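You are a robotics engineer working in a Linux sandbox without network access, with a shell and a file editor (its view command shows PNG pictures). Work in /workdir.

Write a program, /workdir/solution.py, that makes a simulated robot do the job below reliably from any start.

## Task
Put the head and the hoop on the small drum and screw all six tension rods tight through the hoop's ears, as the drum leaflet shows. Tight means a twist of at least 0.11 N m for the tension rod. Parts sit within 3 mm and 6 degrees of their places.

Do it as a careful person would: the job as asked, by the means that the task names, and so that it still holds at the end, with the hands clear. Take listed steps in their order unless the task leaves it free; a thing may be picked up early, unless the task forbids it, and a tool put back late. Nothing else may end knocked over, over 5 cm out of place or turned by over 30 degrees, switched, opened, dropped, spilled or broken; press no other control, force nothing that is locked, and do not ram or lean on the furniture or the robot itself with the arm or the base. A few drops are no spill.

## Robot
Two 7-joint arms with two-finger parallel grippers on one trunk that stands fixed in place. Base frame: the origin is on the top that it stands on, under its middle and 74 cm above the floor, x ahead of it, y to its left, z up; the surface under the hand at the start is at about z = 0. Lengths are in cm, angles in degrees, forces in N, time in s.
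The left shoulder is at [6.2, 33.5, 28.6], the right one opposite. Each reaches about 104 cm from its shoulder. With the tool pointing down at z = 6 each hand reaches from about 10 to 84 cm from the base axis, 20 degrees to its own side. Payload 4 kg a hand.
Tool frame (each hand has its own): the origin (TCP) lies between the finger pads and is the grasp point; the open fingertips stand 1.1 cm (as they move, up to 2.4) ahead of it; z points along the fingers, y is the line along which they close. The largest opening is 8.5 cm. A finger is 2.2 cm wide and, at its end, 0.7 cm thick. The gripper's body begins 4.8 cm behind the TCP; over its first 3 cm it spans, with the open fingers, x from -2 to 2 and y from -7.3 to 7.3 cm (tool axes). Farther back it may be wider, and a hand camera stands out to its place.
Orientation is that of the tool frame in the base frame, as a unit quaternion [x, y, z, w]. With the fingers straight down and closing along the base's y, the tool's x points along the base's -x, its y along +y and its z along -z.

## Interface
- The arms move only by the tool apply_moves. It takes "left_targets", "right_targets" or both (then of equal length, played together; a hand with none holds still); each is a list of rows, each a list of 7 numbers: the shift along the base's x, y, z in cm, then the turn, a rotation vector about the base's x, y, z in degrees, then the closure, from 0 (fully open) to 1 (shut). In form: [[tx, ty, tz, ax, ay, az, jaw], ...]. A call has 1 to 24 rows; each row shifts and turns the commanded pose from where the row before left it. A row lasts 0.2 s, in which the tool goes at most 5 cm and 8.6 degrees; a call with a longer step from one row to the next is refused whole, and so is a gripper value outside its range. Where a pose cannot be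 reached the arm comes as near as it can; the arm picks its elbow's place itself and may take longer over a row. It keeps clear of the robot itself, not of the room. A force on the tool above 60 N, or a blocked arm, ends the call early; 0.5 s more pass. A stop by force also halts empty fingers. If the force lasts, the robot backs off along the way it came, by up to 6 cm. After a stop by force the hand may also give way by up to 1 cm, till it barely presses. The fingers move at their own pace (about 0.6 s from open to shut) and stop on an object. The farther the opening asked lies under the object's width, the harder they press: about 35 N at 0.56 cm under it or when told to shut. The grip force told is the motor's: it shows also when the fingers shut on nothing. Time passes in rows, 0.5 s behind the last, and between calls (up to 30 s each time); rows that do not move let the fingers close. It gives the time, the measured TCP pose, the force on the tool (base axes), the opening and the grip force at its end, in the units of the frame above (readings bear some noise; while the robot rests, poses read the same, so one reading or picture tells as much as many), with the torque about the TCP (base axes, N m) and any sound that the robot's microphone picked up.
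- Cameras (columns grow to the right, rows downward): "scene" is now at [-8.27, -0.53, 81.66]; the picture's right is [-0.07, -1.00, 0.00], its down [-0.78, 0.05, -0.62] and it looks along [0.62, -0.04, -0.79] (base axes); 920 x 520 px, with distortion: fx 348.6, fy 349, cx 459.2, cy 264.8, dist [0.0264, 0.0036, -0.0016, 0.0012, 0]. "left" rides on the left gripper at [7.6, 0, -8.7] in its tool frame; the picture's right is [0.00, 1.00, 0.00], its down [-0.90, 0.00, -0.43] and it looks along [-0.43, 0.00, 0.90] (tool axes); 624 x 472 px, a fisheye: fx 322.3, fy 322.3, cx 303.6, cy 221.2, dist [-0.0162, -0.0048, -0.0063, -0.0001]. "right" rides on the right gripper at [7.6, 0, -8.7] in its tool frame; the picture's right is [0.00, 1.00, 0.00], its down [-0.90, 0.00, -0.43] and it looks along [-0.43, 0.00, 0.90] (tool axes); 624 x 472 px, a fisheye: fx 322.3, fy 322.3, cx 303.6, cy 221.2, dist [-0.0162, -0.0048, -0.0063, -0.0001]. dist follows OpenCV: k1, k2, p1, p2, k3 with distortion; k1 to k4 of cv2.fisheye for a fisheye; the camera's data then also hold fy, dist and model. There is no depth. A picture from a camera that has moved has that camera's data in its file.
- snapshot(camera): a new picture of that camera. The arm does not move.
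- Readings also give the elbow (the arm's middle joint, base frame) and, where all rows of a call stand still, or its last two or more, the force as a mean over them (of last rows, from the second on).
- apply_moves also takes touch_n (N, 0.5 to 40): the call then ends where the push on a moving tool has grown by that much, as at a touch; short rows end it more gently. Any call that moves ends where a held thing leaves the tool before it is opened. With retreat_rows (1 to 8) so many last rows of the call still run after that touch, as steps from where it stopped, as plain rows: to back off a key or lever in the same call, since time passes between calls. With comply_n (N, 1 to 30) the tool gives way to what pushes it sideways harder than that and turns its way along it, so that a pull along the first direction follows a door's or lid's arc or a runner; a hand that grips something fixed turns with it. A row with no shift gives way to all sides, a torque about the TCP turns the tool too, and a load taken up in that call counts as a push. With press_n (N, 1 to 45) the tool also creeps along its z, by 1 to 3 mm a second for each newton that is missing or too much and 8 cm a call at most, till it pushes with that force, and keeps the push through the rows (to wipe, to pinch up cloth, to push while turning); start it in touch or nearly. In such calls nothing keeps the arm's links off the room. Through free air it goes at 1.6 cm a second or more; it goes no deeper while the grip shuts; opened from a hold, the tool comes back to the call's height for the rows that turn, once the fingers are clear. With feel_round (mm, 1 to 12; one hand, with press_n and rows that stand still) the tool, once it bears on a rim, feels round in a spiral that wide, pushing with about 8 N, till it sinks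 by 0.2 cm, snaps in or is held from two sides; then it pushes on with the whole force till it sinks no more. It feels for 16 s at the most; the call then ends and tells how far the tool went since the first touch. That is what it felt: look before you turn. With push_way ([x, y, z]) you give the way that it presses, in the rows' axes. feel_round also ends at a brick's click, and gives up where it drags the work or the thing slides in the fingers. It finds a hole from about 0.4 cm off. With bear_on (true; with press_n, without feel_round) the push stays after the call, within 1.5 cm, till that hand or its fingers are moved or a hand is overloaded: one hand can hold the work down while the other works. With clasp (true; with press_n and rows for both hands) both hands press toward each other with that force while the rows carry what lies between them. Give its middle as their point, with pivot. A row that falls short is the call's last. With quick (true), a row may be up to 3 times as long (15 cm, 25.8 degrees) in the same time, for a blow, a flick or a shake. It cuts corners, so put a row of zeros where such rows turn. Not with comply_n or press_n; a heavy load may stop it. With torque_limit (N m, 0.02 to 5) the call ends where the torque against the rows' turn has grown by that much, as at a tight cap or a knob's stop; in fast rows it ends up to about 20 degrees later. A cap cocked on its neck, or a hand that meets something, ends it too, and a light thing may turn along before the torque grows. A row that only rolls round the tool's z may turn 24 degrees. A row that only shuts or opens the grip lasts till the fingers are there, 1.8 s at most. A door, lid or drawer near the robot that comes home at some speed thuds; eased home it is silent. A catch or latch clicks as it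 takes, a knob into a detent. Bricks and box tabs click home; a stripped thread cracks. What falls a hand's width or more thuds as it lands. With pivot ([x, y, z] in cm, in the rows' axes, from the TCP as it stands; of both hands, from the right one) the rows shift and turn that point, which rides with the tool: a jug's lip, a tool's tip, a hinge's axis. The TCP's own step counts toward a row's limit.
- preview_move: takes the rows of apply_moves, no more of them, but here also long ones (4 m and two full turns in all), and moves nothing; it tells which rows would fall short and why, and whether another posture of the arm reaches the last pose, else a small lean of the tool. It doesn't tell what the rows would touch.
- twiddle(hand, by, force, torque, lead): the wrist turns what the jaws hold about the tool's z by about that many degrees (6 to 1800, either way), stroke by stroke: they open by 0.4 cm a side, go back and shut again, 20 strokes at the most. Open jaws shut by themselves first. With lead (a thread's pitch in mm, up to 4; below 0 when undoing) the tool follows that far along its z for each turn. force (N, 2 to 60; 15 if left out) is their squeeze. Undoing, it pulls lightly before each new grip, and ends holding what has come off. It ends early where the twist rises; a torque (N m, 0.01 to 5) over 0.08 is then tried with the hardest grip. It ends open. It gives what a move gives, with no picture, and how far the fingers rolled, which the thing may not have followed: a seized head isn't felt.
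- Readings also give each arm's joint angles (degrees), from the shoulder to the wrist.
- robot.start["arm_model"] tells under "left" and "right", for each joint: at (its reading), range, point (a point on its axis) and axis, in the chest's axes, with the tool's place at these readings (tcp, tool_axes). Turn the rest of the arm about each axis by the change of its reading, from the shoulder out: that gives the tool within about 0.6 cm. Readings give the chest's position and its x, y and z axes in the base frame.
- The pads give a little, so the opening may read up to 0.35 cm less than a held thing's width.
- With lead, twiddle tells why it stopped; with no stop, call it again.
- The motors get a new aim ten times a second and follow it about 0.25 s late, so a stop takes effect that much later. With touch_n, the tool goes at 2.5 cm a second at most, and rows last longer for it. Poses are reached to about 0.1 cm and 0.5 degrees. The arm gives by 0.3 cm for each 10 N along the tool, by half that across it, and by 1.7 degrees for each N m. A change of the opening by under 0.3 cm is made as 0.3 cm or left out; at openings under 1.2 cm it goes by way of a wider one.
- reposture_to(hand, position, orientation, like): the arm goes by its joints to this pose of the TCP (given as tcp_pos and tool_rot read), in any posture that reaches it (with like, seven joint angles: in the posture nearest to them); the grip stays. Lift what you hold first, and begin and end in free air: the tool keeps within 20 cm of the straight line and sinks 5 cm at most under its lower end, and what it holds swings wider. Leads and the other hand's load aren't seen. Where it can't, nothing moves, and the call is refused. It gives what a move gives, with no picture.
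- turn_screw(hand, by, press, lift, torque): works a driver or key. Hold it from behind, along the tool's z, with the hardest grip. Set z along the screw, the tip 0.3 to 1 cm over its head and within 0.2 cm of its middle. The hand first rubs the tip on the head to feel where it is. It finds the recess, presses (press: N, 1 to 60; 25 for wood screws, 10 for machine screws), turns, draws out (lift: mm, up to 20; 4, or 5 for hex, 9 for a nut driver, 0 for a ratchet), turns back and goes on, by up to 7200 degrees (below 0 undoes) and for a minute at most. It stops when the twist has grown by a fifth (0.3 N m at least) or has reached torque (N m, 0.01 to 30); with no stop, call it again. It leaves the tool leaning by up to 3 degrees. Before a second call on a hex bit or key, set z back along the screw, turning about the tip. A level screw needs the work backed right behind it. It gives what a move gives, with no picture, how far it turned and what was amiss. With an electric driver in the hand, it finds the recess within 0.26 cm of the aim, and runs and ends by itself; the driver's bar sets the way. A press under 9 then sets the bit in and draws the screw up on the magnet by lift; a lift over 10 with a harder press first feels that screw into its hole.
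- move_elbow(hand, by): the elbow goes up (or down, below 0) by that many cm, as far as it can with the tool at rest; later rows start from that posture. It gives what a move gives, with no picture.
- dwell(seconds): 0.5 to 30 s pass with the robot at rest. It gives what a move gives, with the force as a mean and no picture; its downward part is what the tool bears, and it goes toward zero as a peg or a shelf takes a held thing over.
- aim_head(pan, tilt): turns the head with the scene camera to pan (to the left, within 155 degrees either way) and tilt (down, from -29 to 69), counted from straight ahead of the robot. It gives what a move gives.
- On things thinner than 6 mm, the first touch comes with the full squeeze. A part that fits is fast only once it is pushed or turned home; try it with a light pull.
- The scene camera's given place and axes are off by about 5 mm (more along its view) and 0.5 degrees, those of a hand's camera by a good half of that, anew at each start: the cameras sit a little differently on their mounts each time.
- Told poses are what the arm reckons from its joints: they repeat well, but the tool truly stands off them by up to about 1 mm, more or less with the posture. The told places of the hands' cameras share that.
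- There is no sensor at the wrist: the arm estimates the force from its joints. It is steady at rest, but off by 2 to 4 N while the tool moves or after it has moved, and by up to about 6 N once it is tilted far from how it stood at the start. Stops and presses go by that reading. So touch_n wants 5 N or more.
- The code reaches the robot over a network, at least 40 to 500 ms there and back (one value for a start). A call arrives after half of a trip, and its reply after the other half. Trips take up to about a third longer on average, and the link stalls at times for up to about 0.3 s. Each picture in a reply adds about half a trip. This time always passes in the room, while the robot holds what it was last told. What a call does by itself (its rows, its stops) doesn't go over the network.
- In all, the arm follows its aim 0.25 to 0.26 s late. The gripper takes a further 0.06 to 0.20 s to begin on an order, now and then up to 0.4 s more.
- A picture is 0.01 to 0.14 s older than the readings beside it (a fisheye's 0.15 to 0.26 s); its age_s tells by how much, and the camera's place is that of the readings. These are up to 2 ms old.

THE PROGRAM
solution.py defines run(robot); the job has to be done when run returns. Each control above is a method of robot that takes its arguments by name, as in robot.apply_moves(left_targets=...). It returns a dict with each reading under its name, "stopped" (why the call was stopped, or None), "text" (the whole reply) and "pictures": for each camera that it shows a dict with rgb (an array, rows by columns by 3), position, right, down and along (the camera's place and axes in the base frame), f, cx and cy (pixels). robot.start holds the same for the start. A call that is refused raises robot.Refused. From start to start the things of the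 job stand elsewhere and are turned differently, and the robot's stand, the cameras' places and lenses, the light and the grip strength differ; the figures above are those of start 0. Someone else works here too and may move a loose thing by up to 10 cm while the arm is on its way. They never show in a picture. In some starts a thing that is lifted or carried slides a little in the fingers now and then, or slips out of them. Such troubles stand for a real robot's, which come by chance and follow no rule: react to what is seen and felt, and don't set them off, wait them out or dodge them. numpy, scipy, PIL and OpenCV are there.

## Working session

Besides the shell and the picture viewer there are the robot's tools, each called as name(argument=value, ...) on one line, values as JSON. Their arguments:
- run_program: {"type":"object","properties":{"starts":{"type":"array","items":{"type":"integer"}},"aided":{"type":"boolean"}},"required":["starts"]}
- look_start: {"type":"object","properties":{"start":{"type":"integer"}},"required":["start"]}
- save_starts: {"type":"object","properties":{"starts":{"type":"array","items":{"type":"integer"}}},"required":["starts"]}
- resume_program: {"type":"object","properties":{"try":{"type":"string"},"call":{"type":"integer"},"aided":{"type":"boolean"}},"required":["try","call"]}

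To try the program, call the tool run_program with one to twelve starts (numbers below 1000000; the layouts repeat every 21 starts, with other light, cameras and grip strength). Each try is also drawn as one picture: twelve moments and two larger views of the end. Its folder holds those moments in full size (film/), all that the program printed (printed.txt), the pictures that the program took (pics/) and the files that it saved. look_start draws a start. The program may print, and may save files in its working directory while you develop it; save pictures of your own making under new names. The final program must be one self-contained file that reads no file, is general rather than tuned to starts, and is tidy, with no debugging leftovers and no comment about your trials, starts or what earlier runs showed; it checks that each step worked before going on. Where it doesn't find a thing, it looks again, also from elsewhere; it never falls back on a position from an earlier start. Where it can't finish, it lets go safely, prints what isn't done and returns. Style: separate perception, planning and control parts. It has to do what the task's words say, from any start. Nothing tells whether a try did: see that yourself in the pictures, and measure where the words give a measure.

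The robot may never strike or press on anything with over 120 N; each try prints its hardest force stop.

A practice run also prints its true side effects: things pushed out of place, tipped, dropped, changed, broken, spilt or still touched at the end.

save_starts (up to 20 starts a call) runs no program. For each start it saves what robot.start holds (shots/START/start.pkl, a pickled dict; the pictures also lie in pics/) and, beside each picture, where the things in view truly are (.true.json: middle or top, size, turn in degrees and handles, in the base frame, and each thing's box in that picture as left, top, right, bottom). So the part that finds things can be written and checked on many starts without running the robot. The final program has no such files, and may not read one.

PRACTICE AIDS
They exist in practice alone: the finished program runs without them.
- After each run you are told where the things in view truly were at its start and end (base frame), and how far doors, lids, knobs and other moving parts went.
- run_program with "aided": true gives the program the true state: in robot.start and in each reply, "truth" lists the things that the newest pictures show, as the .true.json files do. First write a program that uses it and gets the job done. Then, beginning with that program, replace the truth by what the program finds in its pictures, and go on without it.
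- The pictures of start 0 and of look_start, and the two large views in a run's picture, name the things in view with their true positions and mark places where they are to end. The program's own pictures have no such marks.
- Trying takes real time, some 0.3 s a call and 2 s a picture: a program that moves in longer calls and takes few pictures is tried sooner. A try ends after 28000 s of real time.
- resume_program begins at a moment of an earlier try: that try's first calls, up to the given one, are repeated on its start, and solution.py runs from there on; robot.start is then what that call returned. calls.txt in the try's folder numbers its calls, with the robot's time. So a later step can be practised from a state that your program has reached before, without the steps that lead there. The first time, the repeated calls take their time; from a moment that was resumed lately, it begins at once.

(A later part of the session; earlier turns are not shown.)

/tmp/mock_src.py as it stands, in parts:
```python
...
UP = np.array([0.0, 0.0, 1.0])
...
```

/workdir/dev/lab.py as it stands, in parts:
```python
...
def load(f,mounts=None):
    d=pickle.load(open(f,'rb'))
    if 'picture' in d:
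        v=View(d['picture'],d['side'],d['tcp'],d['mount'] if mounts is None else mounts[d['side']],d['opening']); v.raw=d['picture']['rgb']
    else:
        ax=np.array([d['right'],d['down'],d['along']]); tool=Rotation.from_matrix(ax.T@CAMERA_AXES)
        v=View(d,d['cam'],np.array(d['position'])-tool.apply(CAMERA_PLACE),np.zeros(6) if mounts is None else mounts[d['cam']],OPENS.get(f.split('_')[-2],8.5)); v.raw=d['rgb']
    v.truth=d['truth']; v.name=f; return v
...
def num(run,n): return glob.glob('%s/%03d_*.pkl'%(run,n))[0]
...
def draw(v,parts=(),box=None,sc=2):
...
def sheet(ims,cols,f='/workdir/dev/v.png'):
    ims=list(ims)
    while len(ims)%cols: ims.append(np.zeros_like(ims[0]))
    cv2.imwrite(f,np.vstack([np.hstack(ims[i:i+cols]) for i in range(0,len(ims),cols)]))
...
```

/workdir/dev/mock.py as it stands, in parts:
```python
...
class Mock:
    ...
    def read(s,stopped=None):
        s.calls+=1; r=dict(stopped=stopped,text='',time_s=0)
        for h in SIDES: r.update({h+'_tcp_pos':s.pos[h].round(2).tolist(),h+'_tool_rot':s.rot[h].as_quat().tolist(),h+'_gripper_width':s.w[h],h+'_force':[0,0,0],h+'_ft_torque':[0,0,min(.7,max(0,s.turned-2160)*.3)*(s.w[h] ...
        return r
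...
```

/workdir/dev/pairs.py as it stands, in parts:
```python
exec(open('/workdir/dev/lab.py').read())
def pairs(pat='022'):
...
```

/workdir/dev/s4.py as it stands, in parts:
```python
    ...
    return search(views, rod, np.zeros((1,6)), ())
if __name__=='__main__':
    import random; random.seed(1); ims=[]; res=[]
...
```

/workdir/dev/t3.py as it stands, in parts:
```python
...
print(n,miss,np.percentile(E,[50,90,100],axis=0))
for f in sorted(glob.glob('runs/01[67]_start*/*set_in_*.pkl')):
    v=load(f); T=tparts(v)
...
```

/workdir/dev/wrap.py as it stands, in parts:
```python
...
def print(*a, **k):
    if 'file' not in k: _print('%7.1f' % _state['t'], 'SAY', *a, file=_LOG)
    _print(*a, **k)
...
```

```bash
cd /workdir; for s in 4; do echo == $s; grep -E "SAY|TARGET|FIT stray" runs/023_start$s/log.txt | grep -v "no drum\|not in the hand" | cut -c1-200 | head -50; done; echo; awk '/SAY DROP/{f=1} f' runs/023_start1/log.txt | grep -v "OFF\|overviews\|find_racked\|TEXT" | cut -c1-220 | head -64
```

```text
== 4
SAY DROP path left [53.65  7.73 21.61]
  178.9 SAY Trouble while screwing in rod 1: dropped on purpose
    TARGET [47.99  2.16 12.  ] lean 122 heading -31
    FIT stray 39 rod [47.47  2.19 12.02 -1.43  5.66  6.13] collar 10/32 shank 49/66 stem 10/39 wing 30/73 ERR [ 0.63 -8.22  8.69] yaw 77.6 tilt 94
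    TARGET [47.1   8.84  2.5 ] lean 92 heading -171
    FIT stray 41 rod [52.3   9.56  1.49  7.1   1.82  2.5 ] collar 27/30 shank 43/70 stem 31/54 wing 74/101 ERR [-0.11  0.06 -0.22] yaw 86.1 tilt 94
  281.5 SAY Trouble while picking up a fallen rod: stopped in row 1 (left hand): the held thing left the tool; the commanded pose is now the measured one
    TARGET [48.18  2.25 12.  ] lean 112 heading -29
    FIT stray 54 rod [47.17  2.17 11.31  3.06 -4.48  0.65] collar 14/29 shank 43/71 stem 15/40 wing 30/66 ERR [ 0.2  -8.38  8.47] yaw 85.1 tilt 94
    TARGET [47.49  9.07  2.5 ] lean 91 heading -171
    FIT stray 56 rod [52.74  9.71  1.5  -1.54 -4.03  2.92] collar 19/30 shank 38/72 stem 31/54 wing 86/101 ERR [-0.07  0.12 -0.13] yaw 80.5 tilt 94
SAY WINGERR [-0.01 -0.07  0.13] 49 [-177.5     2.52  -45.2 ]
  458.3 SAY Rod 1 is tight: it has borne 0.00 N m.
SAY DROP path right [ 58.94 -20.26  21.6 ]
  476.6 SAY Trouble while screwing in rod 2: dropped on purpose
  554.4 SAY Rod 2 is tight: it has borne 0.00 N m.
SAY DROP askew left [47.15  4.06 16.22]
  584.5 SAY Trouble while screwing in rod 3: dropped on purpose
    TARGET [46.82  3.64 12.  ] lean 39 heading 33
    FIT stray 93 rod [43.89  2.07  7.51  2.76 -1.77  2.03] collar 28/29 shank 9/25 stem 15/22 wing 87/97 ERR [-0.01 -0.02 -0.05] yaw 83.8 tilt 39
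SAY WINGERR [-0.   -0.02 -0.05] 39 [278.48 -18.56 -34.55]
  664.5 SAY Trouble while screwing in rod 3: the drum is not where it was seen
  711.1 SAY Rod 3 is tight: it has borne 0.00 N m.
SAY DROP head right [43.44 -3.04 21.54]
  732.0 SAY Trouble while screwing in rod 4: dropped on purpose
    TARGET [47.53 -3.49 12.  ] lean 89 heading -15
    FIT stray 114 rod [42.28 -2.74 10.24  2.72  0.49 -4.97] collar 17/27 shank 50/65 stem 39/49 wing 62/94 ERR [ 0.01 -0.19 -0.03] yaw -74.3 tilt 94
SAY WINGERR [-0.02 -0.08 -0.14] 49 [181.27  -1.25  44.65]
  868.9 SAY Rod 4 is tight: it has borne 0.00 N m.
SAY DROP askew left [41.52  4.2  16.1 ]
  897.9 SAY Trouble while screwing in rod 5: dropped on purpose
    TARGET [41.1   4.35 12.  ] lean 37 heading 21
    FIT stray 134 rod [37.77  3.38  7.27  5.73  8.5   6.27] collar 31/31 shank 12/25 stem 21/25 wing 84/96 ERR [ 0.01 -0.   -0.05] yaw -69.3 tilt 39
SAY WINGERR [ 4.37  5.14 -5.48] 0 [255.17 -24.26 -29.47]
SAY WINGERR [-0.02 -0.03 -0.03] 39 [255.17 -24.26 -29.47]
  973.6 SAY Trouble while picking up a fallen rod: the fingers have missed the wing
    TARGET [40.87  4.47 12.  ] lean 39 heading 17
    FIT stray 148 rod [37.31  3.67  7.41  4.39 -5.32  2.3 ] collar 18/34 shank 14/31 stem 26/30 wing 89/98 ERR [-0.11  0.06  0.02] yaw -71.6 tilt 39
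SAY WINGERR [ 4.42  4.94 -5.67] 0 [255.79 -22.82 -33.13]
SAY WINGERR [-0.02  0.12 -0.04] 39 [255.79 -22.82 -33.13]
 1050.2 SAY Trouble while picking up a fallen rod: the fingers have missed the wing
    TARGET [ 64.23 -18.39   2.5 ] lean 88 heading 77
    FIT stray 162 rod [ 63.42 -21.61   0.47   6.65   4.3   -6.81] collar 12/26 shank 50/72 stem 25/51 wing 62/91 ERR [-0.14  0.06 -0.13] yaw 12.6 tilt 82
 1126.5 SAY Trouble while picking up a fallen rod: the fingers have missed the shank
    TARGET [40.68  4.49 12.  ] lean 38 heading 22
    FIT stray 175 rod [37.3   3.54  7.32  6.73  8.03  7.25] collar 32/32 shank 13/29 stem 21/25 wing 74/96 ERR [-0.03  0.1  -0.03] yaw -71.3 tilt 39
SAY WINGERR [ 4.36  5.06 -5.58] 0 [256.55 -24.81 -30.28]
SAY WINGERR [-0.1   0.05 -0.02] 39 [256.55 -24.81 -30.28]
 1215.0 SAY Trouble while picking up a fallen rod: the fingers have missed the wing
    TARGET [40.2   4.54 12.  ] lean 38 heading 26

SAY DROP rack left [64.13  3.38 15.25]
  198.0 FitRod.dropping left 1  P [64.12, 3.4, 15.29] A 179.5 0.0 0.0 F [0.3, -0.8, -1.8] T [0.03, -0.04, 0.02] w 3.04 J7 -26.8 E [37.0, 18.0, 53.0]
  198.0 SAY Trouble while screwing in rod 1: dropped on purpose
  199.2 recover left 1  P [64.12, 3.4, 15.28] A 179.5 0.0 0.0 F [0.2, -0.8, -1.8] T [0.03, -0.04, 0.02] w 3.83 J7 -26.8 E [37.0, 18.0, 53.0]
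  200.8 recover.rise left 4  P [64.16, 3.4, 21.59] A 179.4 0.1 0.1 F [0.4, 0.6, -1.9] T [-0.11, 0.06, -0.03] w 3.83 J7 -26.7 E [36.0, 18.0, 54.0]
    FIT find_drum 0.3s 27 hoop [ 49.86 -11.42  11.1  -30.37   0.     0.  ] ear 46/46 eye 72/72 flange 54/54 top 211/259 ERR [-0.04  0.08 -0.05] yaw -0.4 tilt 0
  207.2 FitRod.look_again.find_drum.look_down.approach left 8  P [48.26, -8.54, 22.79] A 120.0 -0.4 -0.0 F [-0.9, -0.3, -0.3] T [0.11, 0.01, 0.09] w 8.52 J7 9.1 E [29.0, 16.0, 59.0]
  208.4 LOOK 28 FitRod.look_again.find_drum.look_down left [48.29 -8.49 22.83]
    FIT follow 0.1s 28 hoop [ 49.87 -11.41  11.14 -30.45   0.09   0.01] ear 62/62 eye 84/84 flange 18/18 top 249/259 ERR [-0.03  0.1  -0.01] yaw -0.4 tilt 0
  210.1 FitRod.look_again.find_stray.look_down.approach left 1  P [48.29, -8.49, 22.82] A 120.3 -0.3 0.0 F [-1.0, -0.3, -0.9] T [0.04, -0.06, 0.03] w 8.52 J7 9.0 E [29.0, 16.0, 59.0]
  211.4 LOOK 29 FitRod.look_again.find_stray.look_down left [48.29 -8.49 22.82]
    LOOSE [[56.1, -2.7, 12.0], [58.0, 3.2, 2.5], [58.8, -6.9, 12.0]]
  239.1 FitRod.look_again.find_stray.approach.park right 6  P [52.96, -35.39, 29.0] A 179.7 -0.0 -0.1 F [-1.7, 0.6, -0.7] T [-0.1, -0.27, 0.15] w 8.52 J7 1.8 E [22.0, -35.0, 67.0]
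  241.5 FitRod.look_again.find_stray.approach left 4  P [49.94, 2.66, 26.38] A 179.9 0.1 -0.0 F [-0.9, 0.4, -2.6] T [-0.1, -0.16, -0.02] w 8.52 J7 -36.5 E [26.0, 22.0, 64.0]
  242.8 LOOK 38 FitRod.look_again.find_stray left [49.93  2.65 26.38]
  244.8 FitRod.look_again.find_stray.approach left 3  P [58.91, -3.76, 26.36] A -179.8 -0.1 -0.2 F [-2.5, 0.1, -1.6] T [-0.09, -0.33, 0.07] w 8.52 J7 -36.0 E [34.0, 15.0, 54.0]
  246.1 LOOK 39 FitRod.look_again.find_stray left [58.91 -3.76 26.37]
    TARGET [56.11 -2.67 12.  ] lean 119 heading -33
    FIT stray 39 rod [52.2  -2.66 11.41 -3.31  3.44  3.53] collar 11/28 shank 39/69 stem 11/42 wing 30/65 ERR [-5.71 -7.6   6.14] yaw -5.3 tilt 116
  267.5 FitRod.look_again.find_stray.approach left 6  P [51.23, 7.92, 16.72] A 179.9 0.0 0.0 F [0.1, 0.4, -2.2] T [-0.03, 0.01, -0.03] w 8.52 J7 -31.1 E [28.0, 23.0, 63.0]
  268.8 LOOK 40 FitRod.look_again.find_stray left [51.24  7.92 16.74]
  271.6 FitRod.look_again.find_stray.approach left 7  P [60.89, 2.69, 16.84] A 179.9 0.0 0.0 F [-0.5, 0.1, -1.8] T [-0.04, 0.03, -0.01] w 8.52 J7 -30.1 E [35.0, 19.0, 56.0]
  272.9 LOOK 41 FitRod.look_again.find_stray left [60.87  2.69 16.84]
    TARGET [57.97  3.18  2.5 ] lean 120 heading -177
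    FIT stray 41 rod [62.97  3.63  5.56  3.22  1.47 -5.86] collar 20/37 shank 32/68 stem 23/35 wing 72/83 ERR [-0.15  0.1   0.24] yaw 1.2 tilt 116
  292.1 FitRod.fetch.FetchStray.come_near.approach left 3  P [61.98, 3.54, 21.59] A -177.3 -0.1 0.1 F [0.4, -1.7, -1.3] T [0.19, -0.06, 0.03] w 2.04 J7 -31.4 E [35.0, 19.0, 56.0]
  297.5 FitRod.fetch.FetchStray.come_near left 23 {'touch_n': 10} P [61.98, 3.62, 10.34] A -177.3 -0.1 -0.0 F [-0.6, -1.1, -0.8] T [0.18, -0.15, 0.31] w 2.04 J7 -31.5 E [37.0, 18.0, 53.0]
  301.1 FitRod.fetch.FetchStray.take_shank left 14 {'touch_n': 8} P [61.98, 3.46, 6.74] A -177.3 0.0 0.0 F [0.1, 0.7, 5.7] T [0.01, 0.14, 0.21] w 2.04 J7 -31.7 E [38.0, 18.0, 52.0]
  302.8 FitRod.fetch.FetchStray.take_shank left 1  P [62.09, 3.65, 6.82] A -177.1 -0.0 0.1 F [-0.1, 1.0, 4.7] T [0.21, 0.03, 0.1] w 0.52 J7 -31.6 E [38.0, 18.0, 52.0]
  304.4 FitRod.fetch.FetchStray.take_shank left 4 {'touch_n': 10} P [61.93, 3.61, 8.42] A -177.1 -0.2 0.1 F [-0.5, -1.1, -3.8] T [0.07, 0.02, -0.18] w 0.52 J7 -31.5 E [37.0, 18.0, 52.0]
  306.9 FitRod.fetch.FetchStray.hand_over left 9  P [61.95, 3.6, 21.56] A -177.1 -0.2 0.1 F [1.3, -0.5, -2.7] T [0.12, 0.05, -0.03] w 0.52 J7 -31.2 E [35.0, 19.0, 56.0]
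  311.8 FitRod.fetch.FetchStray.hand_over left 20  P [49.98, -8.07, 17.68] A -89.6 -59.9 -0.2 F [-1.4, -1.4, -2.5] T [0.03, -0.11, 0.44] w 0.52 J7 -43.6 E [37.0, 34.0, 57.0]
  315.6 FitRod.fetch.FetchStray.hand_over right 15  P [49.96, -23.11, 24.96] A 87.2 -60.0 2.5 F [-2.0, 0.1, -2.4] T [0.28, -0.24, -0.32] w 3.83 J7 -42.6 E [29.0, -42.0, 63.0]
  317.2 FitRod.fetch.FetchStray.hand_over.pinch right 4  P [49.95, -17.03, 21.4] A 87.2 -59.8 2.7 F [-1.0, -0.5, -1.8] T [0.36, -0.19, -0.08] w 3.83 J7 -39.8 E [31.0, -40.0, 62.0]
  318.5 LOOK 42 FitRod.fetch.FetchStray.hand_over.pinch right [ 49.97 -17.09  21.44]
SAY WINGERR [ 0.55 -0.04 -0.31] 55 [-272.61  -59.94    2.26]
  319.9 FitRod.fetch.FetchStray.hand_over.pinch.pinch right 1  P [49.97, -17.09, 21.43] A 87.2 -59.8 2.5 F [-0.9, -0.4, -1.8] T [0.36, -0.18, -0.07] w 3.83 J7 -39.8 E [31.0, -40.0, 62.0]
  322.0 FitRod.fetch.FetchStray.hand_over.pinch.pinch right 6 {'touch_n': 10} P [49.96, -14.44, 19.94] A 87.2 -59.8 2.5 F [-0.5, 0.5, -2.6] T [0.38, -0.07, 0.11] w 3.83 J7 -38.4 E [32.0, -39.0, 61.0]
  323.4 FitRod.fetch.FetchStray.hand_over.pinch.pinch.shut right 1  P [50.0, -14.48, 19.92] A 87.2 -59.8 2.5 F [0.3, 0.3, -2.2] T [0.28, -0.09, 0.09] w 0.81 J7 -38.4 E [32.0, -39.0, 61.0]
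  325.0 FitRod.fetch.FetchStray.hand_over left 1  P [49.99, -8.06, 17.72] A -89.7 -59.9 0.0 F [-1.3, -2.4, -1.9] T [0.11, -0.2, 0.4] w 2.48 J7 -43.7 E [37.0, 34.0, 58.0]
  326.6 FitRod.fetch.FetchStray.hand_over left 4  P [49.95, -3.75, 20.26] A -89.7 -59.9 0.0 F [0.5, -1.0, -4.8] T [-0.41, -0.13, -0.02] w 2.48 J7 -46.8 E [34.0, 36.0, 60.0]
  330.2 FitRod.dropping.set_in.approach.park left 14  P [53.02, 12.61, 29.02] A -179.8 -0.0 0.1 F [-2.5, -1.5, -3.3] T [0.27, -0.5, -0.15] w 8.52 J7 -27.6 E [26.0, 28.0, 65.0]
  332.9 FitRod.dropping.set_in.approach right 9  P [44.04, -25.15, 21.67] A 89.8 -0.1 -0.2 F [-1.8, -0.7, -1.3] T [0.3, -0.16, 0.11] w 0.81 J7 -96.1 E [17.0, -29.0, 69.0]
  334.2 LOOK 43 FitRod.dropping.set_in right [ 44.02 -25.14  21.64]
    FIT find_held_rod 0.7s 43 rod [ 44.09 -25.59  14.93   0.    -1.42  -0.49] collar 18/21 end 24/32 facet 19/26 shank 20/24 stem 3/9 wing 14/16 ERR [0.06 0.18 0.08] yaw -90.0 tilt 5
    FIT follow 0.2s 43 hoop [ 49.93 -11.35  11.1  -30.47   0.     0.  ] ear 22/22 eye 36/36 flange 23/23 top 21/47 ERR [ 0.03  0.15 -0.05] yaw -0.5 tilt 0
    FIT follow 0.1s 43 shell [ 50.02 -11.36   9.5  -29.89   0.     0.  ] bore 29/29 lug 23/27 tube 24/44 ERR [ 0.02  0.14 -0.05] yaw 0.1 tilt 0
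  337.4 FitRod.dropping.set_in right 5  P [49.81, -20.16, 18.93] A 89.8 -0.2 0.0 F [-1.1, -0.6, -1.3] T [0.07, -0.1, 0.21] w 0.81 J7 -99.4 E [23.0, -25.0, 66.0]
  339.2 FitRod.dropping.set_in right 5 {'touch_n': 6.0} P [49.79, -20.18, 16.81] A 89.8 -0.2 -0.1 F [-0.4, 0.6, -0.6] T [0.05, 0.02, 0.41] w 0.81 J7 -98.8 E [24.0, -25.0, 66.0]
  340.5 LOOK 44 FitRod.dropping.set_in right [ 49.79 -20.18  16.77]
    FIT find_held_rod 0.9s 44 rod [ 49.75 -20.4    9.97   0.    -0.04   0.41] collar 9/19 end 31/32 facet 4/26 shank 16/24 stem 1/8 wing 15/16 ERR [-0.03  0.3  -0.08] yaw -90.0 tilt 5
    FIT follow 0.0s 44 hoop [ 49.89 -11.35  11.1  -30.43   0.     0.  ] ear 33/33 eye 49/50 flange 32/41 top 50/66 ERR [-0.01  0.15 -0.05] yaw -0.4 tilt 0
  344.0 FitRod.dropping.set_in.through_ear right 6 {'touch_n': 6.0} P [49.88, -20.33, 15.9] A 90.5 0.2 -0.1 F [-0.7, 1.5, -1.1] T [0.25, -0.16, 0.25] w 0.81 J7 -98.3 E [25.0, -25.0, 65.0]
    STOP stopped in row 6 (right hand): the force on the tool changed by as much as was asked; the commanded pose now lies on the row's line, as far along as the tool got
  345.4 LOOK 45 FitRod.dropping.set_in.through_ear right [ 49.9  -20.38  15.94]
    FIT follow 0.0s 45 rod [ 49.95 -20.79   9.3    0.     0.     0.  ] collar 9/20 end 15/32 facet 3/26 shank 11/24 stem 1/7 wing 8/15 ERR [0.04 0.22 0.05] yaw -90.0 tilt 5
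  345.4 SAY Trouble while screwing in rod 1: the rod has slipped
  347.2 recover.rise right 3  P [49.82, -20.43, 21.65] A 90.4 0.4 -0.1 F [-2.0, 0.1, -1.3] T [0.1, -0.33, 0.23] w 0.81 J7 -99.6 E [22.0, -26.0, 67.0]
    FIT find_drum 0.3s 46 hoop [ 49.95 -11.52  11.1   30.11   0.     0.  ] ear 46/46 eye 72/72 flange 54/54 top 194/259 ERR [ 0.05  0.18 -0.05] yaw 0.1 tilt 0
  354.9 FitRod.look_again.find_drum.look_down.approach right 8  P [48.3, -14.39, 22.76] A -119.7 0.1 -0.1 F [-1.1, 0.8, -1.1] T [0.02, -0.18, 0.22] w 0.81 J7 29.0 E [24.0, -30.0, 66.0]
  356.2 LOOK 47 FitRod.look_again.find_drum.look_down right [ 48.3  -14.43  22.78]
    FIT follow 0.2s 47 hoop [ 49.87 -11.56  11.15 -29.88  -0.05  -0.  ] ear 62/62 eye 84/84 flange 17/18 top 219/240 ERR [-0.03  0.14  0.  ] yaw 0.1 tilt 0
  361.5 FitRod.dropping.set_in.approach right 19  P [44.14, -25.47, 21.57] A 91.1 -0.2 -0.0 F [-1.0, -1.2, -1.5] T [0.14, -0.03, 0.1] w 0.81 J7 -94.2 E [17.0, -29.0, 69.0]
  362.8 LOOK 48 FitRod.dropping.set_in right [ 44.15 -25.47  21.56]
```

```bash
cd /workdir; awk '/362.8 LOOK 48/{f=1} f' runs/023_start1/log.txt | grep -v "OFF\|overviews\|find_racked\|TEXT\|STOP" | sed 's/FitRod.dropping.//; s/ J7.*//' | cut -c1-190 | head -75 | grep -v "follow 0..s .. \(hoop\|shell\)" | tail -42; echo; awk '/897.9 SAY/{f=1} f' runs/023_start4/log.txt | grep "FetchStray" | head -8 | sed 's/ J7.*//' | cut -c1-200;  awk '/584.5 SAY/{f=1} f' runs/023_start4/log.txt | grep "FetchStray" | head -8 | sed 's/ J7.*//' | cut -c1-200
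```

```text
  381.6 LOOK 52 set_in.through_ear right [ 50.12 -20.55  16.  ]
    FIT follow 0.0s 52 rod [ 50.11 -20.84   9.3    0.     0.     0.  ] collar 5/19 end 23/32 facet 8/26 shank 14/23 stem 1/7 wing 9/16 ERR [0.01 0.26 0.05] yaw -90.0 tilt 6
  383.1 set_in.through_ear right 1  P [50.11, -20.55, 16.54] A 90.1 -0.0 0.2 F [-1.5, -1.1, -1.0] T [0.23, -0.11, 0.07] w 0.81
  383.1 SAY Trouble while screwing in rod 1: the rod does not go through the ear
  384.5 recover.rise right 3  P [50.07, -20.54, 21.65] A 90.1 -0.0 0.2 F [-0.6, -0.2, -1.1] T [0.19, -0.05, 0.15] w 0.81
    FIT find_drum 0.3s 53 hoop [ 50.06 -11.59  11.1   30.62   0.     0.  ] ear 46/46 eye 72/72 flange 54/54 top 187/259 ERR [ 0.06  0.11 -0.05] yaw -0.4 tilt 0
  392.2 FitRod.look_again.find_drum.look_down.approach right 8  P [48.46, -14.37, 22.74] A -120.1 0.1 0.2 F [-1.0, -1.3, -1.0] T [0.37, -0.32, 0.14] w 0.81
  393.5 LOOK 54 FitRod.look_again.find_drum.look_down right [ 48.46 -14.37  22.78]
  398.8 set_in.approach right 19  P [44.25, -25.32, 21.62] A 90.8 0.0 -0.3 F [-0.6, -1.3, -1.0] T [0.39, -0.11, 0.11] w 0.81
  400.1 LOOK 55 set_in right [ 44.27 -25.32  21.62]
    FIT find_held_rod 0.0s 55 rod [ 44.31 -25.61  14.88   0.     0.     0.  ] collar 5/19 end 23/32 facet 15/26 shank 10/23 stem 1/8 wing 15/17 ERR [-0.    0.3   0.03] yaw 89.0 tilt 6
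  402.5 set_in right 4  P [50.13, -20.51, 18.96] A 89.9 0.2 -0.0 F [-1.2, -0.8, -2.1] T [0.2, -0.08, 0.06] w 0.81
  404.3 set_in right 5 {'touch_n': 6.0} P [50.16, -20.57, 16.74] A 89.9 0.2 -0.0 F [-1.1, 0.4, -1.4] T [0.12, -0.2, 0.15] w 0.81
  405.6 LOOK 56 set_in right [ 50.17 -20.56  16.79]
    FIT find_held_rod 0.0s 56 rod [ 50.18 -20.84  10.05   0.     0.     0.  ] collar 13/19 end 21/32 facet 14/26 shank 11/23 stem 1/8 wing 10/16 ERR [-0.03  0.37  0.  ] yaw -90.0 tilt 6
  408.4 set_in.through_ear right 6 {'touch_n': 6.0} P [50.22, -20.52, 16.01] A 89.4 0.1 -0.2 F [-0.9, 1.0, 4.8] T [-0.07, -0.2, 0.06] w 0.81
  409.7 LOOK 57 set_in.through_ear right [ 50.22 -20.51  16.01]
    FIT follow 0.0s 57 rod [ 50.25 -20.87   9.3    0.     0.     0.  ] collar 3/20 end 15/32 facet 12/26 shank 15/23 stem 1/7 wing 11/15 ERR [0.04 0.24 0.05] yaw -89.0 tilt 6
  411.2 set_in.through_ear right 1  P [50.08, -20.62, 16.32] A 89.4 0.2 -0.1 F [-1.0, 0.5, -0.3] T [0.1, -0.08, 0.08] w 0.81
  413.0 set_in.through_ear right 5 {'touch_n': 6.0} P [50.17, -20.48, 16.03] A 89.4 0.2 -0.1 F [-0.1, -0.1, 2.4] T [-0.01, -0.01, -0.01] w 0.81
  414.3 LOOK 58 set_in.through_ear right [ 50.17 -20.48  16.03]
    FIT follow 0.0s 58 rod [ 50.19 -20.82   9.3    0.     0.     0.  ] collar 5/20 end 16/32 facet 9/26 shank 12/23 stem 0/7 wing 10/16 ERR [-0.02  0.29  0.05] yaw -89.0 tilt 6
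  415.8 set_in.through_ear right 1  P [50.12, -20.47, 16.45] A 89.4 0.2 -0.1 F [0.2, -0.3, -2.0] T [0.02, -0.04, -0.04] w 0.81
  417.4 set_in.through_ear right 5 {'touch_n': 6.0} P [50.14, -20.59, 16.03] A 89.4 0.2 -0.1 F [-0.6, -0.2, -0.3] T [0.06, -0.23, 0.06] w 0.81
  418.7 LOOK 59 set_in.through_ear right [ 50.14 -20.59  16.03]
    FIT follow 0.0s 59 rod [ 50.14 -20.89   9.3    0.     0.     0.  ] collar 8/19 end 15/32 facet 10/26 shank 16/23 stem 1/7 wing 11/17 ERR [0.04 0.32 0.05] yaw -89.0 tilt 6
  420.3 set_in.through_ear right 1  P [50.12, -20.61, 16.55] A 89.4 0.2 -0.1 F [-1.1, -1.1, -2.3] T [0.24, -0.1, 0.15] w 0.81
  420.3 SAY Trouble while screwing in rod 1: the rod does not go through the ear
  421.7 recover.rise right 3  P [50.12, -20.56, 21.6] A 89.4 0.1 -0.1 F [-0.8, -0.6, -1.2] T [0.21, -0.13, -0.05] w 0.81
    FIT find_drum 0.2s 60 hoop [ 50.03 -11.6   11.1  -28.8    0.     0.  ] ear 47/47 eye 72/72 flange 54/54 top 190/259 ERR [ 0.03  0.1  -0.05] yaw 0.2 tilt 0
  429.4 FitRod.look_again.find_drum.look_down.approach right 8  P [48.38, -14.34, 22.8] A -120.3 -0.1 0.1 F [1.2, 0.2, -1.4] T [0.11, 0.07, 0.12] w 0.81
  430.7 LOOK 61 FitRod.look_again.find_drum.look_down right [ 48.38 -14.37  22.79]
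  435.9 set_in.approach right 19  P [44.04, -25.25, 21.63] A 90.3 0.0 -0.2 F [-2.0, 0.8, -0.8] T [-0.01, -0.24, 0.11] w 0.81
  437.2 LOOK 62 set_in right [ 44.07 -25.25  21.62]
    FIT find_held_rod 0.8s 62 rod [ 44.15 -25.86  15.     0.    -2.26  -0.48] collar 21/22 end 30/32 facet 9/26 shank 18/26 stem 4/10 wing 13/16 ERR [0.01 0.17 0.14] yaw -90.0 tilt 6
  440.6 set_in right 5  P [50.13, -20.26, 18.9] A 90.5 0.0 -0.2 F [-0.9, -0.4, -0.8] T [0.03, -0.22, 0.08] w 0.81
  442.4 set_in right 5 {'touch_n': 6.0} P [50.12, -20.27, 16.69] A 90.4 0.0 -0.2 F [-0.9, 0.3, -1.0] T [0.08, -0.17, 0.21] w 0.81
  443.6 LOOK 63 set_in right [ 50.12 -20.27  16.77]
    FIT find_held_rod 0.7s 63 rod [ 50.08 -20.47   9.9    0.    -0.31   0.6 ] collar 11/19 end 31/32 facet 8/26 shank 17/23 stem 0/7 wing 8/15 ERR [ 0.    0.44 -0.15] yaw -90.0 tilt 6
  447.1 set_in.through_ear right 6 {'touch_n': 6.0} P [50.31, -20.71, 16.04] A 90.9 0.1 0.2 F [-0.8, -0.8, 0.5] T [0.14, -0.08, 0.18] w 0.81
  448.4 LOOK 64 set_in.through_ear right [ 50.31 -20.71  16.05]
    FIT follow 0.0s 64 rod [ 50.28 -20.96   9.3    0.     0.     0.  ] collar 11/19 end 22/32 facet 9/26 shank 15/23 stem 1/8 wing 11/16 ERR [-0.    0.34  0.05] yaw 89.0 tilt 6

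  959.0 FitRod.fetch.FetchStray.come_near.approach left 14  P [43.47, 5.6, 21.57] A -104.9 -24.4 -29.3 F [2.3, -0.3, -0.4] T [-0.18, 0.38, -0.01] w 2.96
  962.3 FitRod.fetch.FetchStray.come_near left 13 {'touch_n': 10} P [43.48, 5.59, 15.3] A -104.9 -24.4 -29.3 F [3.1, -0.3, 0.0] T [-0.13, 0.3, 0.02] w 2.96
  963.1 FitRod.fetch.FetchStray.pinch left 1  P [43.47, 5.59, 15.3] A -105.0 -24.4 -29.3 F [3.1, -0.3, 0.0] T [-0.13, 0.29, 0.02] w 2.96
  964.3 LOOK 135 FitRod.fetch.FetchStray.pinch left [43.48  5.59 15.3 ]
  965.3 FitRod.fetch.FetchStray.pinch.pinch left 1  P [43.48, 5.59, 15.3] A -105.0 -24.4 -29.3 F [3.1, -0.2, 0.0] T [-0.16, 0.3, 0.03] w 2.96
  968.0 FitRod.fetch.FetchStray.pinch.pinch left 6 {'touch_n': 10} P [41.8, 4.95, 12.87] A -105.0 -24.4 -29.2 F [2.3, -1.3, -0.4] T [-0.18, 0.16, 0.0] w 2.96
  973.6 FitRod.fetch.FetchStray.pinch.pinch.shut left 1  P [41.99, 4.78, 12.94] A -105.6 -24.6 -28.5 F [4.6, -3.2, -0.3] T [-0.58, -0.08, -0.29] w 1.72
 1035.5 FitRod.fetch.FetchStray.come_near.approach left 14  P [43.42, 5.45, 21.58] A -104.1 -22.9 -33.2 F [2.8, 0.1, -0.3] T [-0.24, 0.4, 0.0] w 3.04
  650.4 FitRod.fetch.FetchStray.come_near.approach left 17  P [49.18, 5.57, 21.59] A -81.3 -18.6 -34.8 F [2.8, 0.2, 1.0] T [-0.14, 0.26, 0.0] w 3.0
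  653.6 FitRod.fetch.FetchStray.come_near left 13 {'touch_n': 10} P [49.12, 5.55, 15.36] A -81.3 -18.6 -34.8 F [2.9, 0.6, 1.3] T [-0.22, 0.29, 0.0] w 3.0
  654.5 FitRod.fetch.FetchStray.pinch left 1  P [49.14, 5.54, 15.4] A -81.3 -18.6 -34.8 F [2.8, 0.8, 1.1] T [-0.24, 0.29, 0.01] w 3.0
  655.6 LOOK 94 FitRod.fetch.FetchStray.pinch left [49.13  5.54 15.39]
  656.7 FitRod.fetch.FetchStray.pinch.pinch left 1  P [49.13, 5.54, 15.39] A -81.3 -18.6 -34.8 F [2.7, 0.7, 1.1] T [-0.24, 0.28, 0.01] w 3.0
  658.5 FitRod.fetch.FetchStray.pinch.pinch left 6 {'touch_n': 10} P [47.59, 4.5, 13.01] A -81.3 -18.6 -34.8 F [3.8, 0.8, 1.0] T [-0.23, 0.37, 0.05] w 3.0
  659.7 FitRod.fetch.FetchStray.pinch.pinch.shut left 1  P [47.57, 4.47, 13.01] A -81.3 -18.6 -34.8 F [3.6, 0.8, 1.2] T [-0.24, 0.4, 0.05] w 0.82
  661.2 FitRod.fetch.FetchStray left 4  P [49.53, 5.6, 16.07] A -81.2 -19.0 -34.7 F [1.0, -3.6, -2.2] T [-0.61, 0.23, 0.23] w 0.82
```

```bash
cd /workdir; awk '/448.4 LOOK 64/{f=1} f' runs/023_start1/log.txt | grep -v "OFF\|find_racked\|TEXT\|STOP\|FIT" | sed 's/FitRod.dropping.//; s/ J7.*//' | cut -c1-170 | head -14; awk '/178.9 SAY/{f=1} f' runs/023_start4/log.txt | grep "FetchStray" | head -5 | sed 's/ J7.*//' | cut -c1-200
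cat > dev/h1.py <<'E'
exec(open('/workdir/dev/lab.py').read())
def held():
    out=[]
    for run in sorted(glob.glob('/workdir/runs/01[79]_*')+glob.glob('/workdir/runs/02[03-9]_*')):
        for f in sorted(glob.glob(run+'/*set_in_*.pkl')):
            d=pickle.load(open(f,'rb'))
            if not d['truth'] or not 0.6<d['opening']<1: continue
            ts=[t for t in d['truth'] if 'rod' in t['name'] and np.linalg.norm(np.subtract(t['centre'],d['tcp']-3.85*UP))<2.2]
            if ts: out.append((f,ts[0],np.array(ts[0]['centre'])-d['tcp']))
    return out
if __name__=='__main__':
    H=held(); pickle.dump(H,open('/tmp/held.pkl','wb')); print(len(H)); 
    from collections import Counter; print(sorted(Counter(t['tilt'] for f,t,o in H).items()))
    for f,t,o in H:
        if t['tilt']>=3: print(f[14:36],t['tilt'],o.round(1),end=' | ')
E
python3 dev/h1.py
```

```text
  448.4 LOOK 64 set_in.through_ear right [ 50.31 -20.71  16.05]
  449.9 set_in.through_ear right 1  P [50.29, -20.71, 16.53] A 90.9 0.1 0.2 F [-0.8, 0.1, -1.5] T [-0.05, -0.13, 0.04] w 0.81
  451.6 set_in.through_ear right 5 {'touch_n': 6.0} P [50.26, -20.57, 15.51] A 90.8 -0.0 0.2 F [0.1, 0.0, 4.0] T [-0.02, 0.1, 0.21] w 0.81
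  453.4 set_in.into_lug right 8 {'touch_n': 6.0} P [50.16, -20.58, 14.71] A 90.8 0.2 0.1 F [-0.4, -2.3, 2.3] T [0.21, -0.26, 0.26] w 0.81
  455.0 set_in.into_lug right 6 {'touch_n': 8.0} P [50.12, -20.55, 14.71] A 90.8 -0.0 0.2 F [-1.5, -0.7, 3.8] T [0.23, -0.19, 0.19] w 0.81
  455.0 SAY Trouble while screwing in rod 1: the rod sticks in the ear
  456.8 recover right 1  P [50.11, -20.56, 14.72] A 90.8 0.2 0.3 F [-1.1, -1.0, -0.9] T [0.26, -0.21, 0.08] w 3.83
  458.6 recover.rise right 4  P [50.02, -20.48, 21.38] A 90.8 -0.0 0.2 F [-0.3, -0.3, -1.1] T [0.22, 0.03, 0.1] w 3.83
  461.7 FitRod.look_again.find_drum.find.overviews left 12  P [53.03, 12.5, 29.01] A -179.7 -0.0 0.1 F [-2.1, -1.4, -1.3] T [0.24, -0.25, -0.09] w 8.52
  461.7 FitRod.look_again.find_drum.find.overviews right 12  P [52.88, -35.34, 28.8] A -179.5 -0.0 0.3 F [-0.6, -0.2, -1.0] T [0.08, -0.1, 0.23] w 8.52
  463.1 LOOK 65 FitRod.look_again.find_drum.find.overviews right [ 52.87 -35.33  28.77]
  465.8 LOOK 66 FitRod.look_again.find_drum.find.overviews left [53.03 12.5  29.01]
  468.7 FitRod.look_again.find_drum.find.overviews left 4  P [51.96, 19.97, 33.01] A -179.7 -0.0 0.2 F [1.0, -2.3, -2.4] T [0.43, -0.04, -0.1] w 8.52
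  468.7 FitRod.look_again.find_drum.find.overviews right 4  P [51.98, -19.88, 32.91] A 179.8 -0.1 0.1 F [-1.9, 0.1, 0.0] T [0.13, -0.25, 0.19] w 8.52
  266.3 FitRod.fetch.FetchStray.come_near.approach left 4  P [51.14, 9.33, 21.59] A -171.2 0.4 -0.1 F [0.4, 2.2, -1.5] T [-0.37, 0.13, -0.06] w 2.03
  271.7 FitRod.fetch.FetchStray.come_near left 24 {'touch_n': 10} P [51.1, 9.44, 9.72] A -171.2 0.4 -0.1 F [0.6, 1.6, -2.1] T [-0.23, 0.04, -0.08] w 2.03
  273.6 FitRod.fetch.FetchStray.come_near left 6 {'touch_n': 10} P [51.12, 9.4, 6.77] A -171.2 0.4 -0.1 F [1.1, 0.7, -1.5] T [-0.15, 0.09, -0.03] w 2.03
  277.4 FitRod.fetch.FetchStray.take_shank left 14 {'touch_n': 8} P [51.11, 9.36, 3.4] A -171.2 0.4 -0.1 F [0.0, 0.1, -1.7] T [0.04, 0.08, -0.09] w 2.03
  278.2 FitRod.fetch.FetchStray.take_shank left 1  P [51.11, 9.35, 3.5] A -171.2 0.3 0.0 F [0.2, 0.0, -2.9] T [0.01, 0.09, -0.1] w 2.03
305
[(0, 243), (1, 45), (2, 4), (3, 3), (4, 2), (5, 4), (6, 4)]
023_start1/043_FitRod. 5 [-0.  -0.6 -3.5] | 023_start1/044_FitRod. 5 [ 0.  -0.5 -3.5] | 023_start1/048_FitRod. 5 [ 0.1 -0.5 -3.5] | 023_start1/049_FitRod. 5 [-0.  -0.6 -3.5] | 023_start1/055_FitRod. 6 [ 0.  -0.6 -3.5] | 023_start1/056_FitRod. 6 [ 0.  -0.6 -3.5] | 023_start1/062_FitRod. 6 [ 0.  -0.6 -3.5] | 023_start1/063_FitRod. 6 [-0.  -0.6 -3.5] | 023_start2/116_FitRod. 4 [ 0.  -0.2 -3.9] | 023_start2/117_FitRod. 4 [ 0.  -0.2 -3.8] | 023_start4/095_FitRod. 3 [ 0.   0.1 -3.8] | 023_start4/098_FitRod. 3 [ 0.   0.  -3.8] | 023_start4/099_FitRod. 3 [-0.   0.1 -3.8] | 
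```

```bash
cd /workdir; python3 - <<'E'
exec(open('/workdir/dev/lab.py').read())
r='runs/023_start1'
ims=[]
for n in (64,65,66):
    v=load(num(r,n)); ims.append(draw(v,(),(60,40,560,440),1)); print(n,[(t['name'][-5:],t['centre'],t.get('tilt')) for t in v.truth if t['centre'][2]>5])
sheet(ims,3)
E
```

```text
64 [(' head', [50.0, -11.6, 9.0], 0), (' hoop', [50.0, -11.7, 10.1], 0), ('n rod', [50.3, -21.3, 12.5], 6), ('shell', [50.0, -11.5, 5.3], 0), ('aflet', [20.4, -3.1, 13.3], 0)]
65 [(' head', [50.1, -12.1, 9.6], 5), (' hoop', [50.2, -12.3, 10.7], 5), ('n rod', [50.6, -22.1, 9.8], 40), ('shell', [50.0, -11.5, 5.3], 0), ('aflet', [20.4, -3.1, 13.3], 0), ('utton', [59.2, -77.5, 15.4], None)]
66 [(' head', [50.1, -12.1, 9.6], 5), (' hoop', [50.2, -12.3, 10.7], 5), ('n rod', [50.6, -22.1, 9.8], 40), ('shell', [50.0, -11.5, 5.3], 0), ('aflet', [20.4, -3.1, 13.3], 0), ('utton', [59.2, -77.5, 15.4], None)]
```

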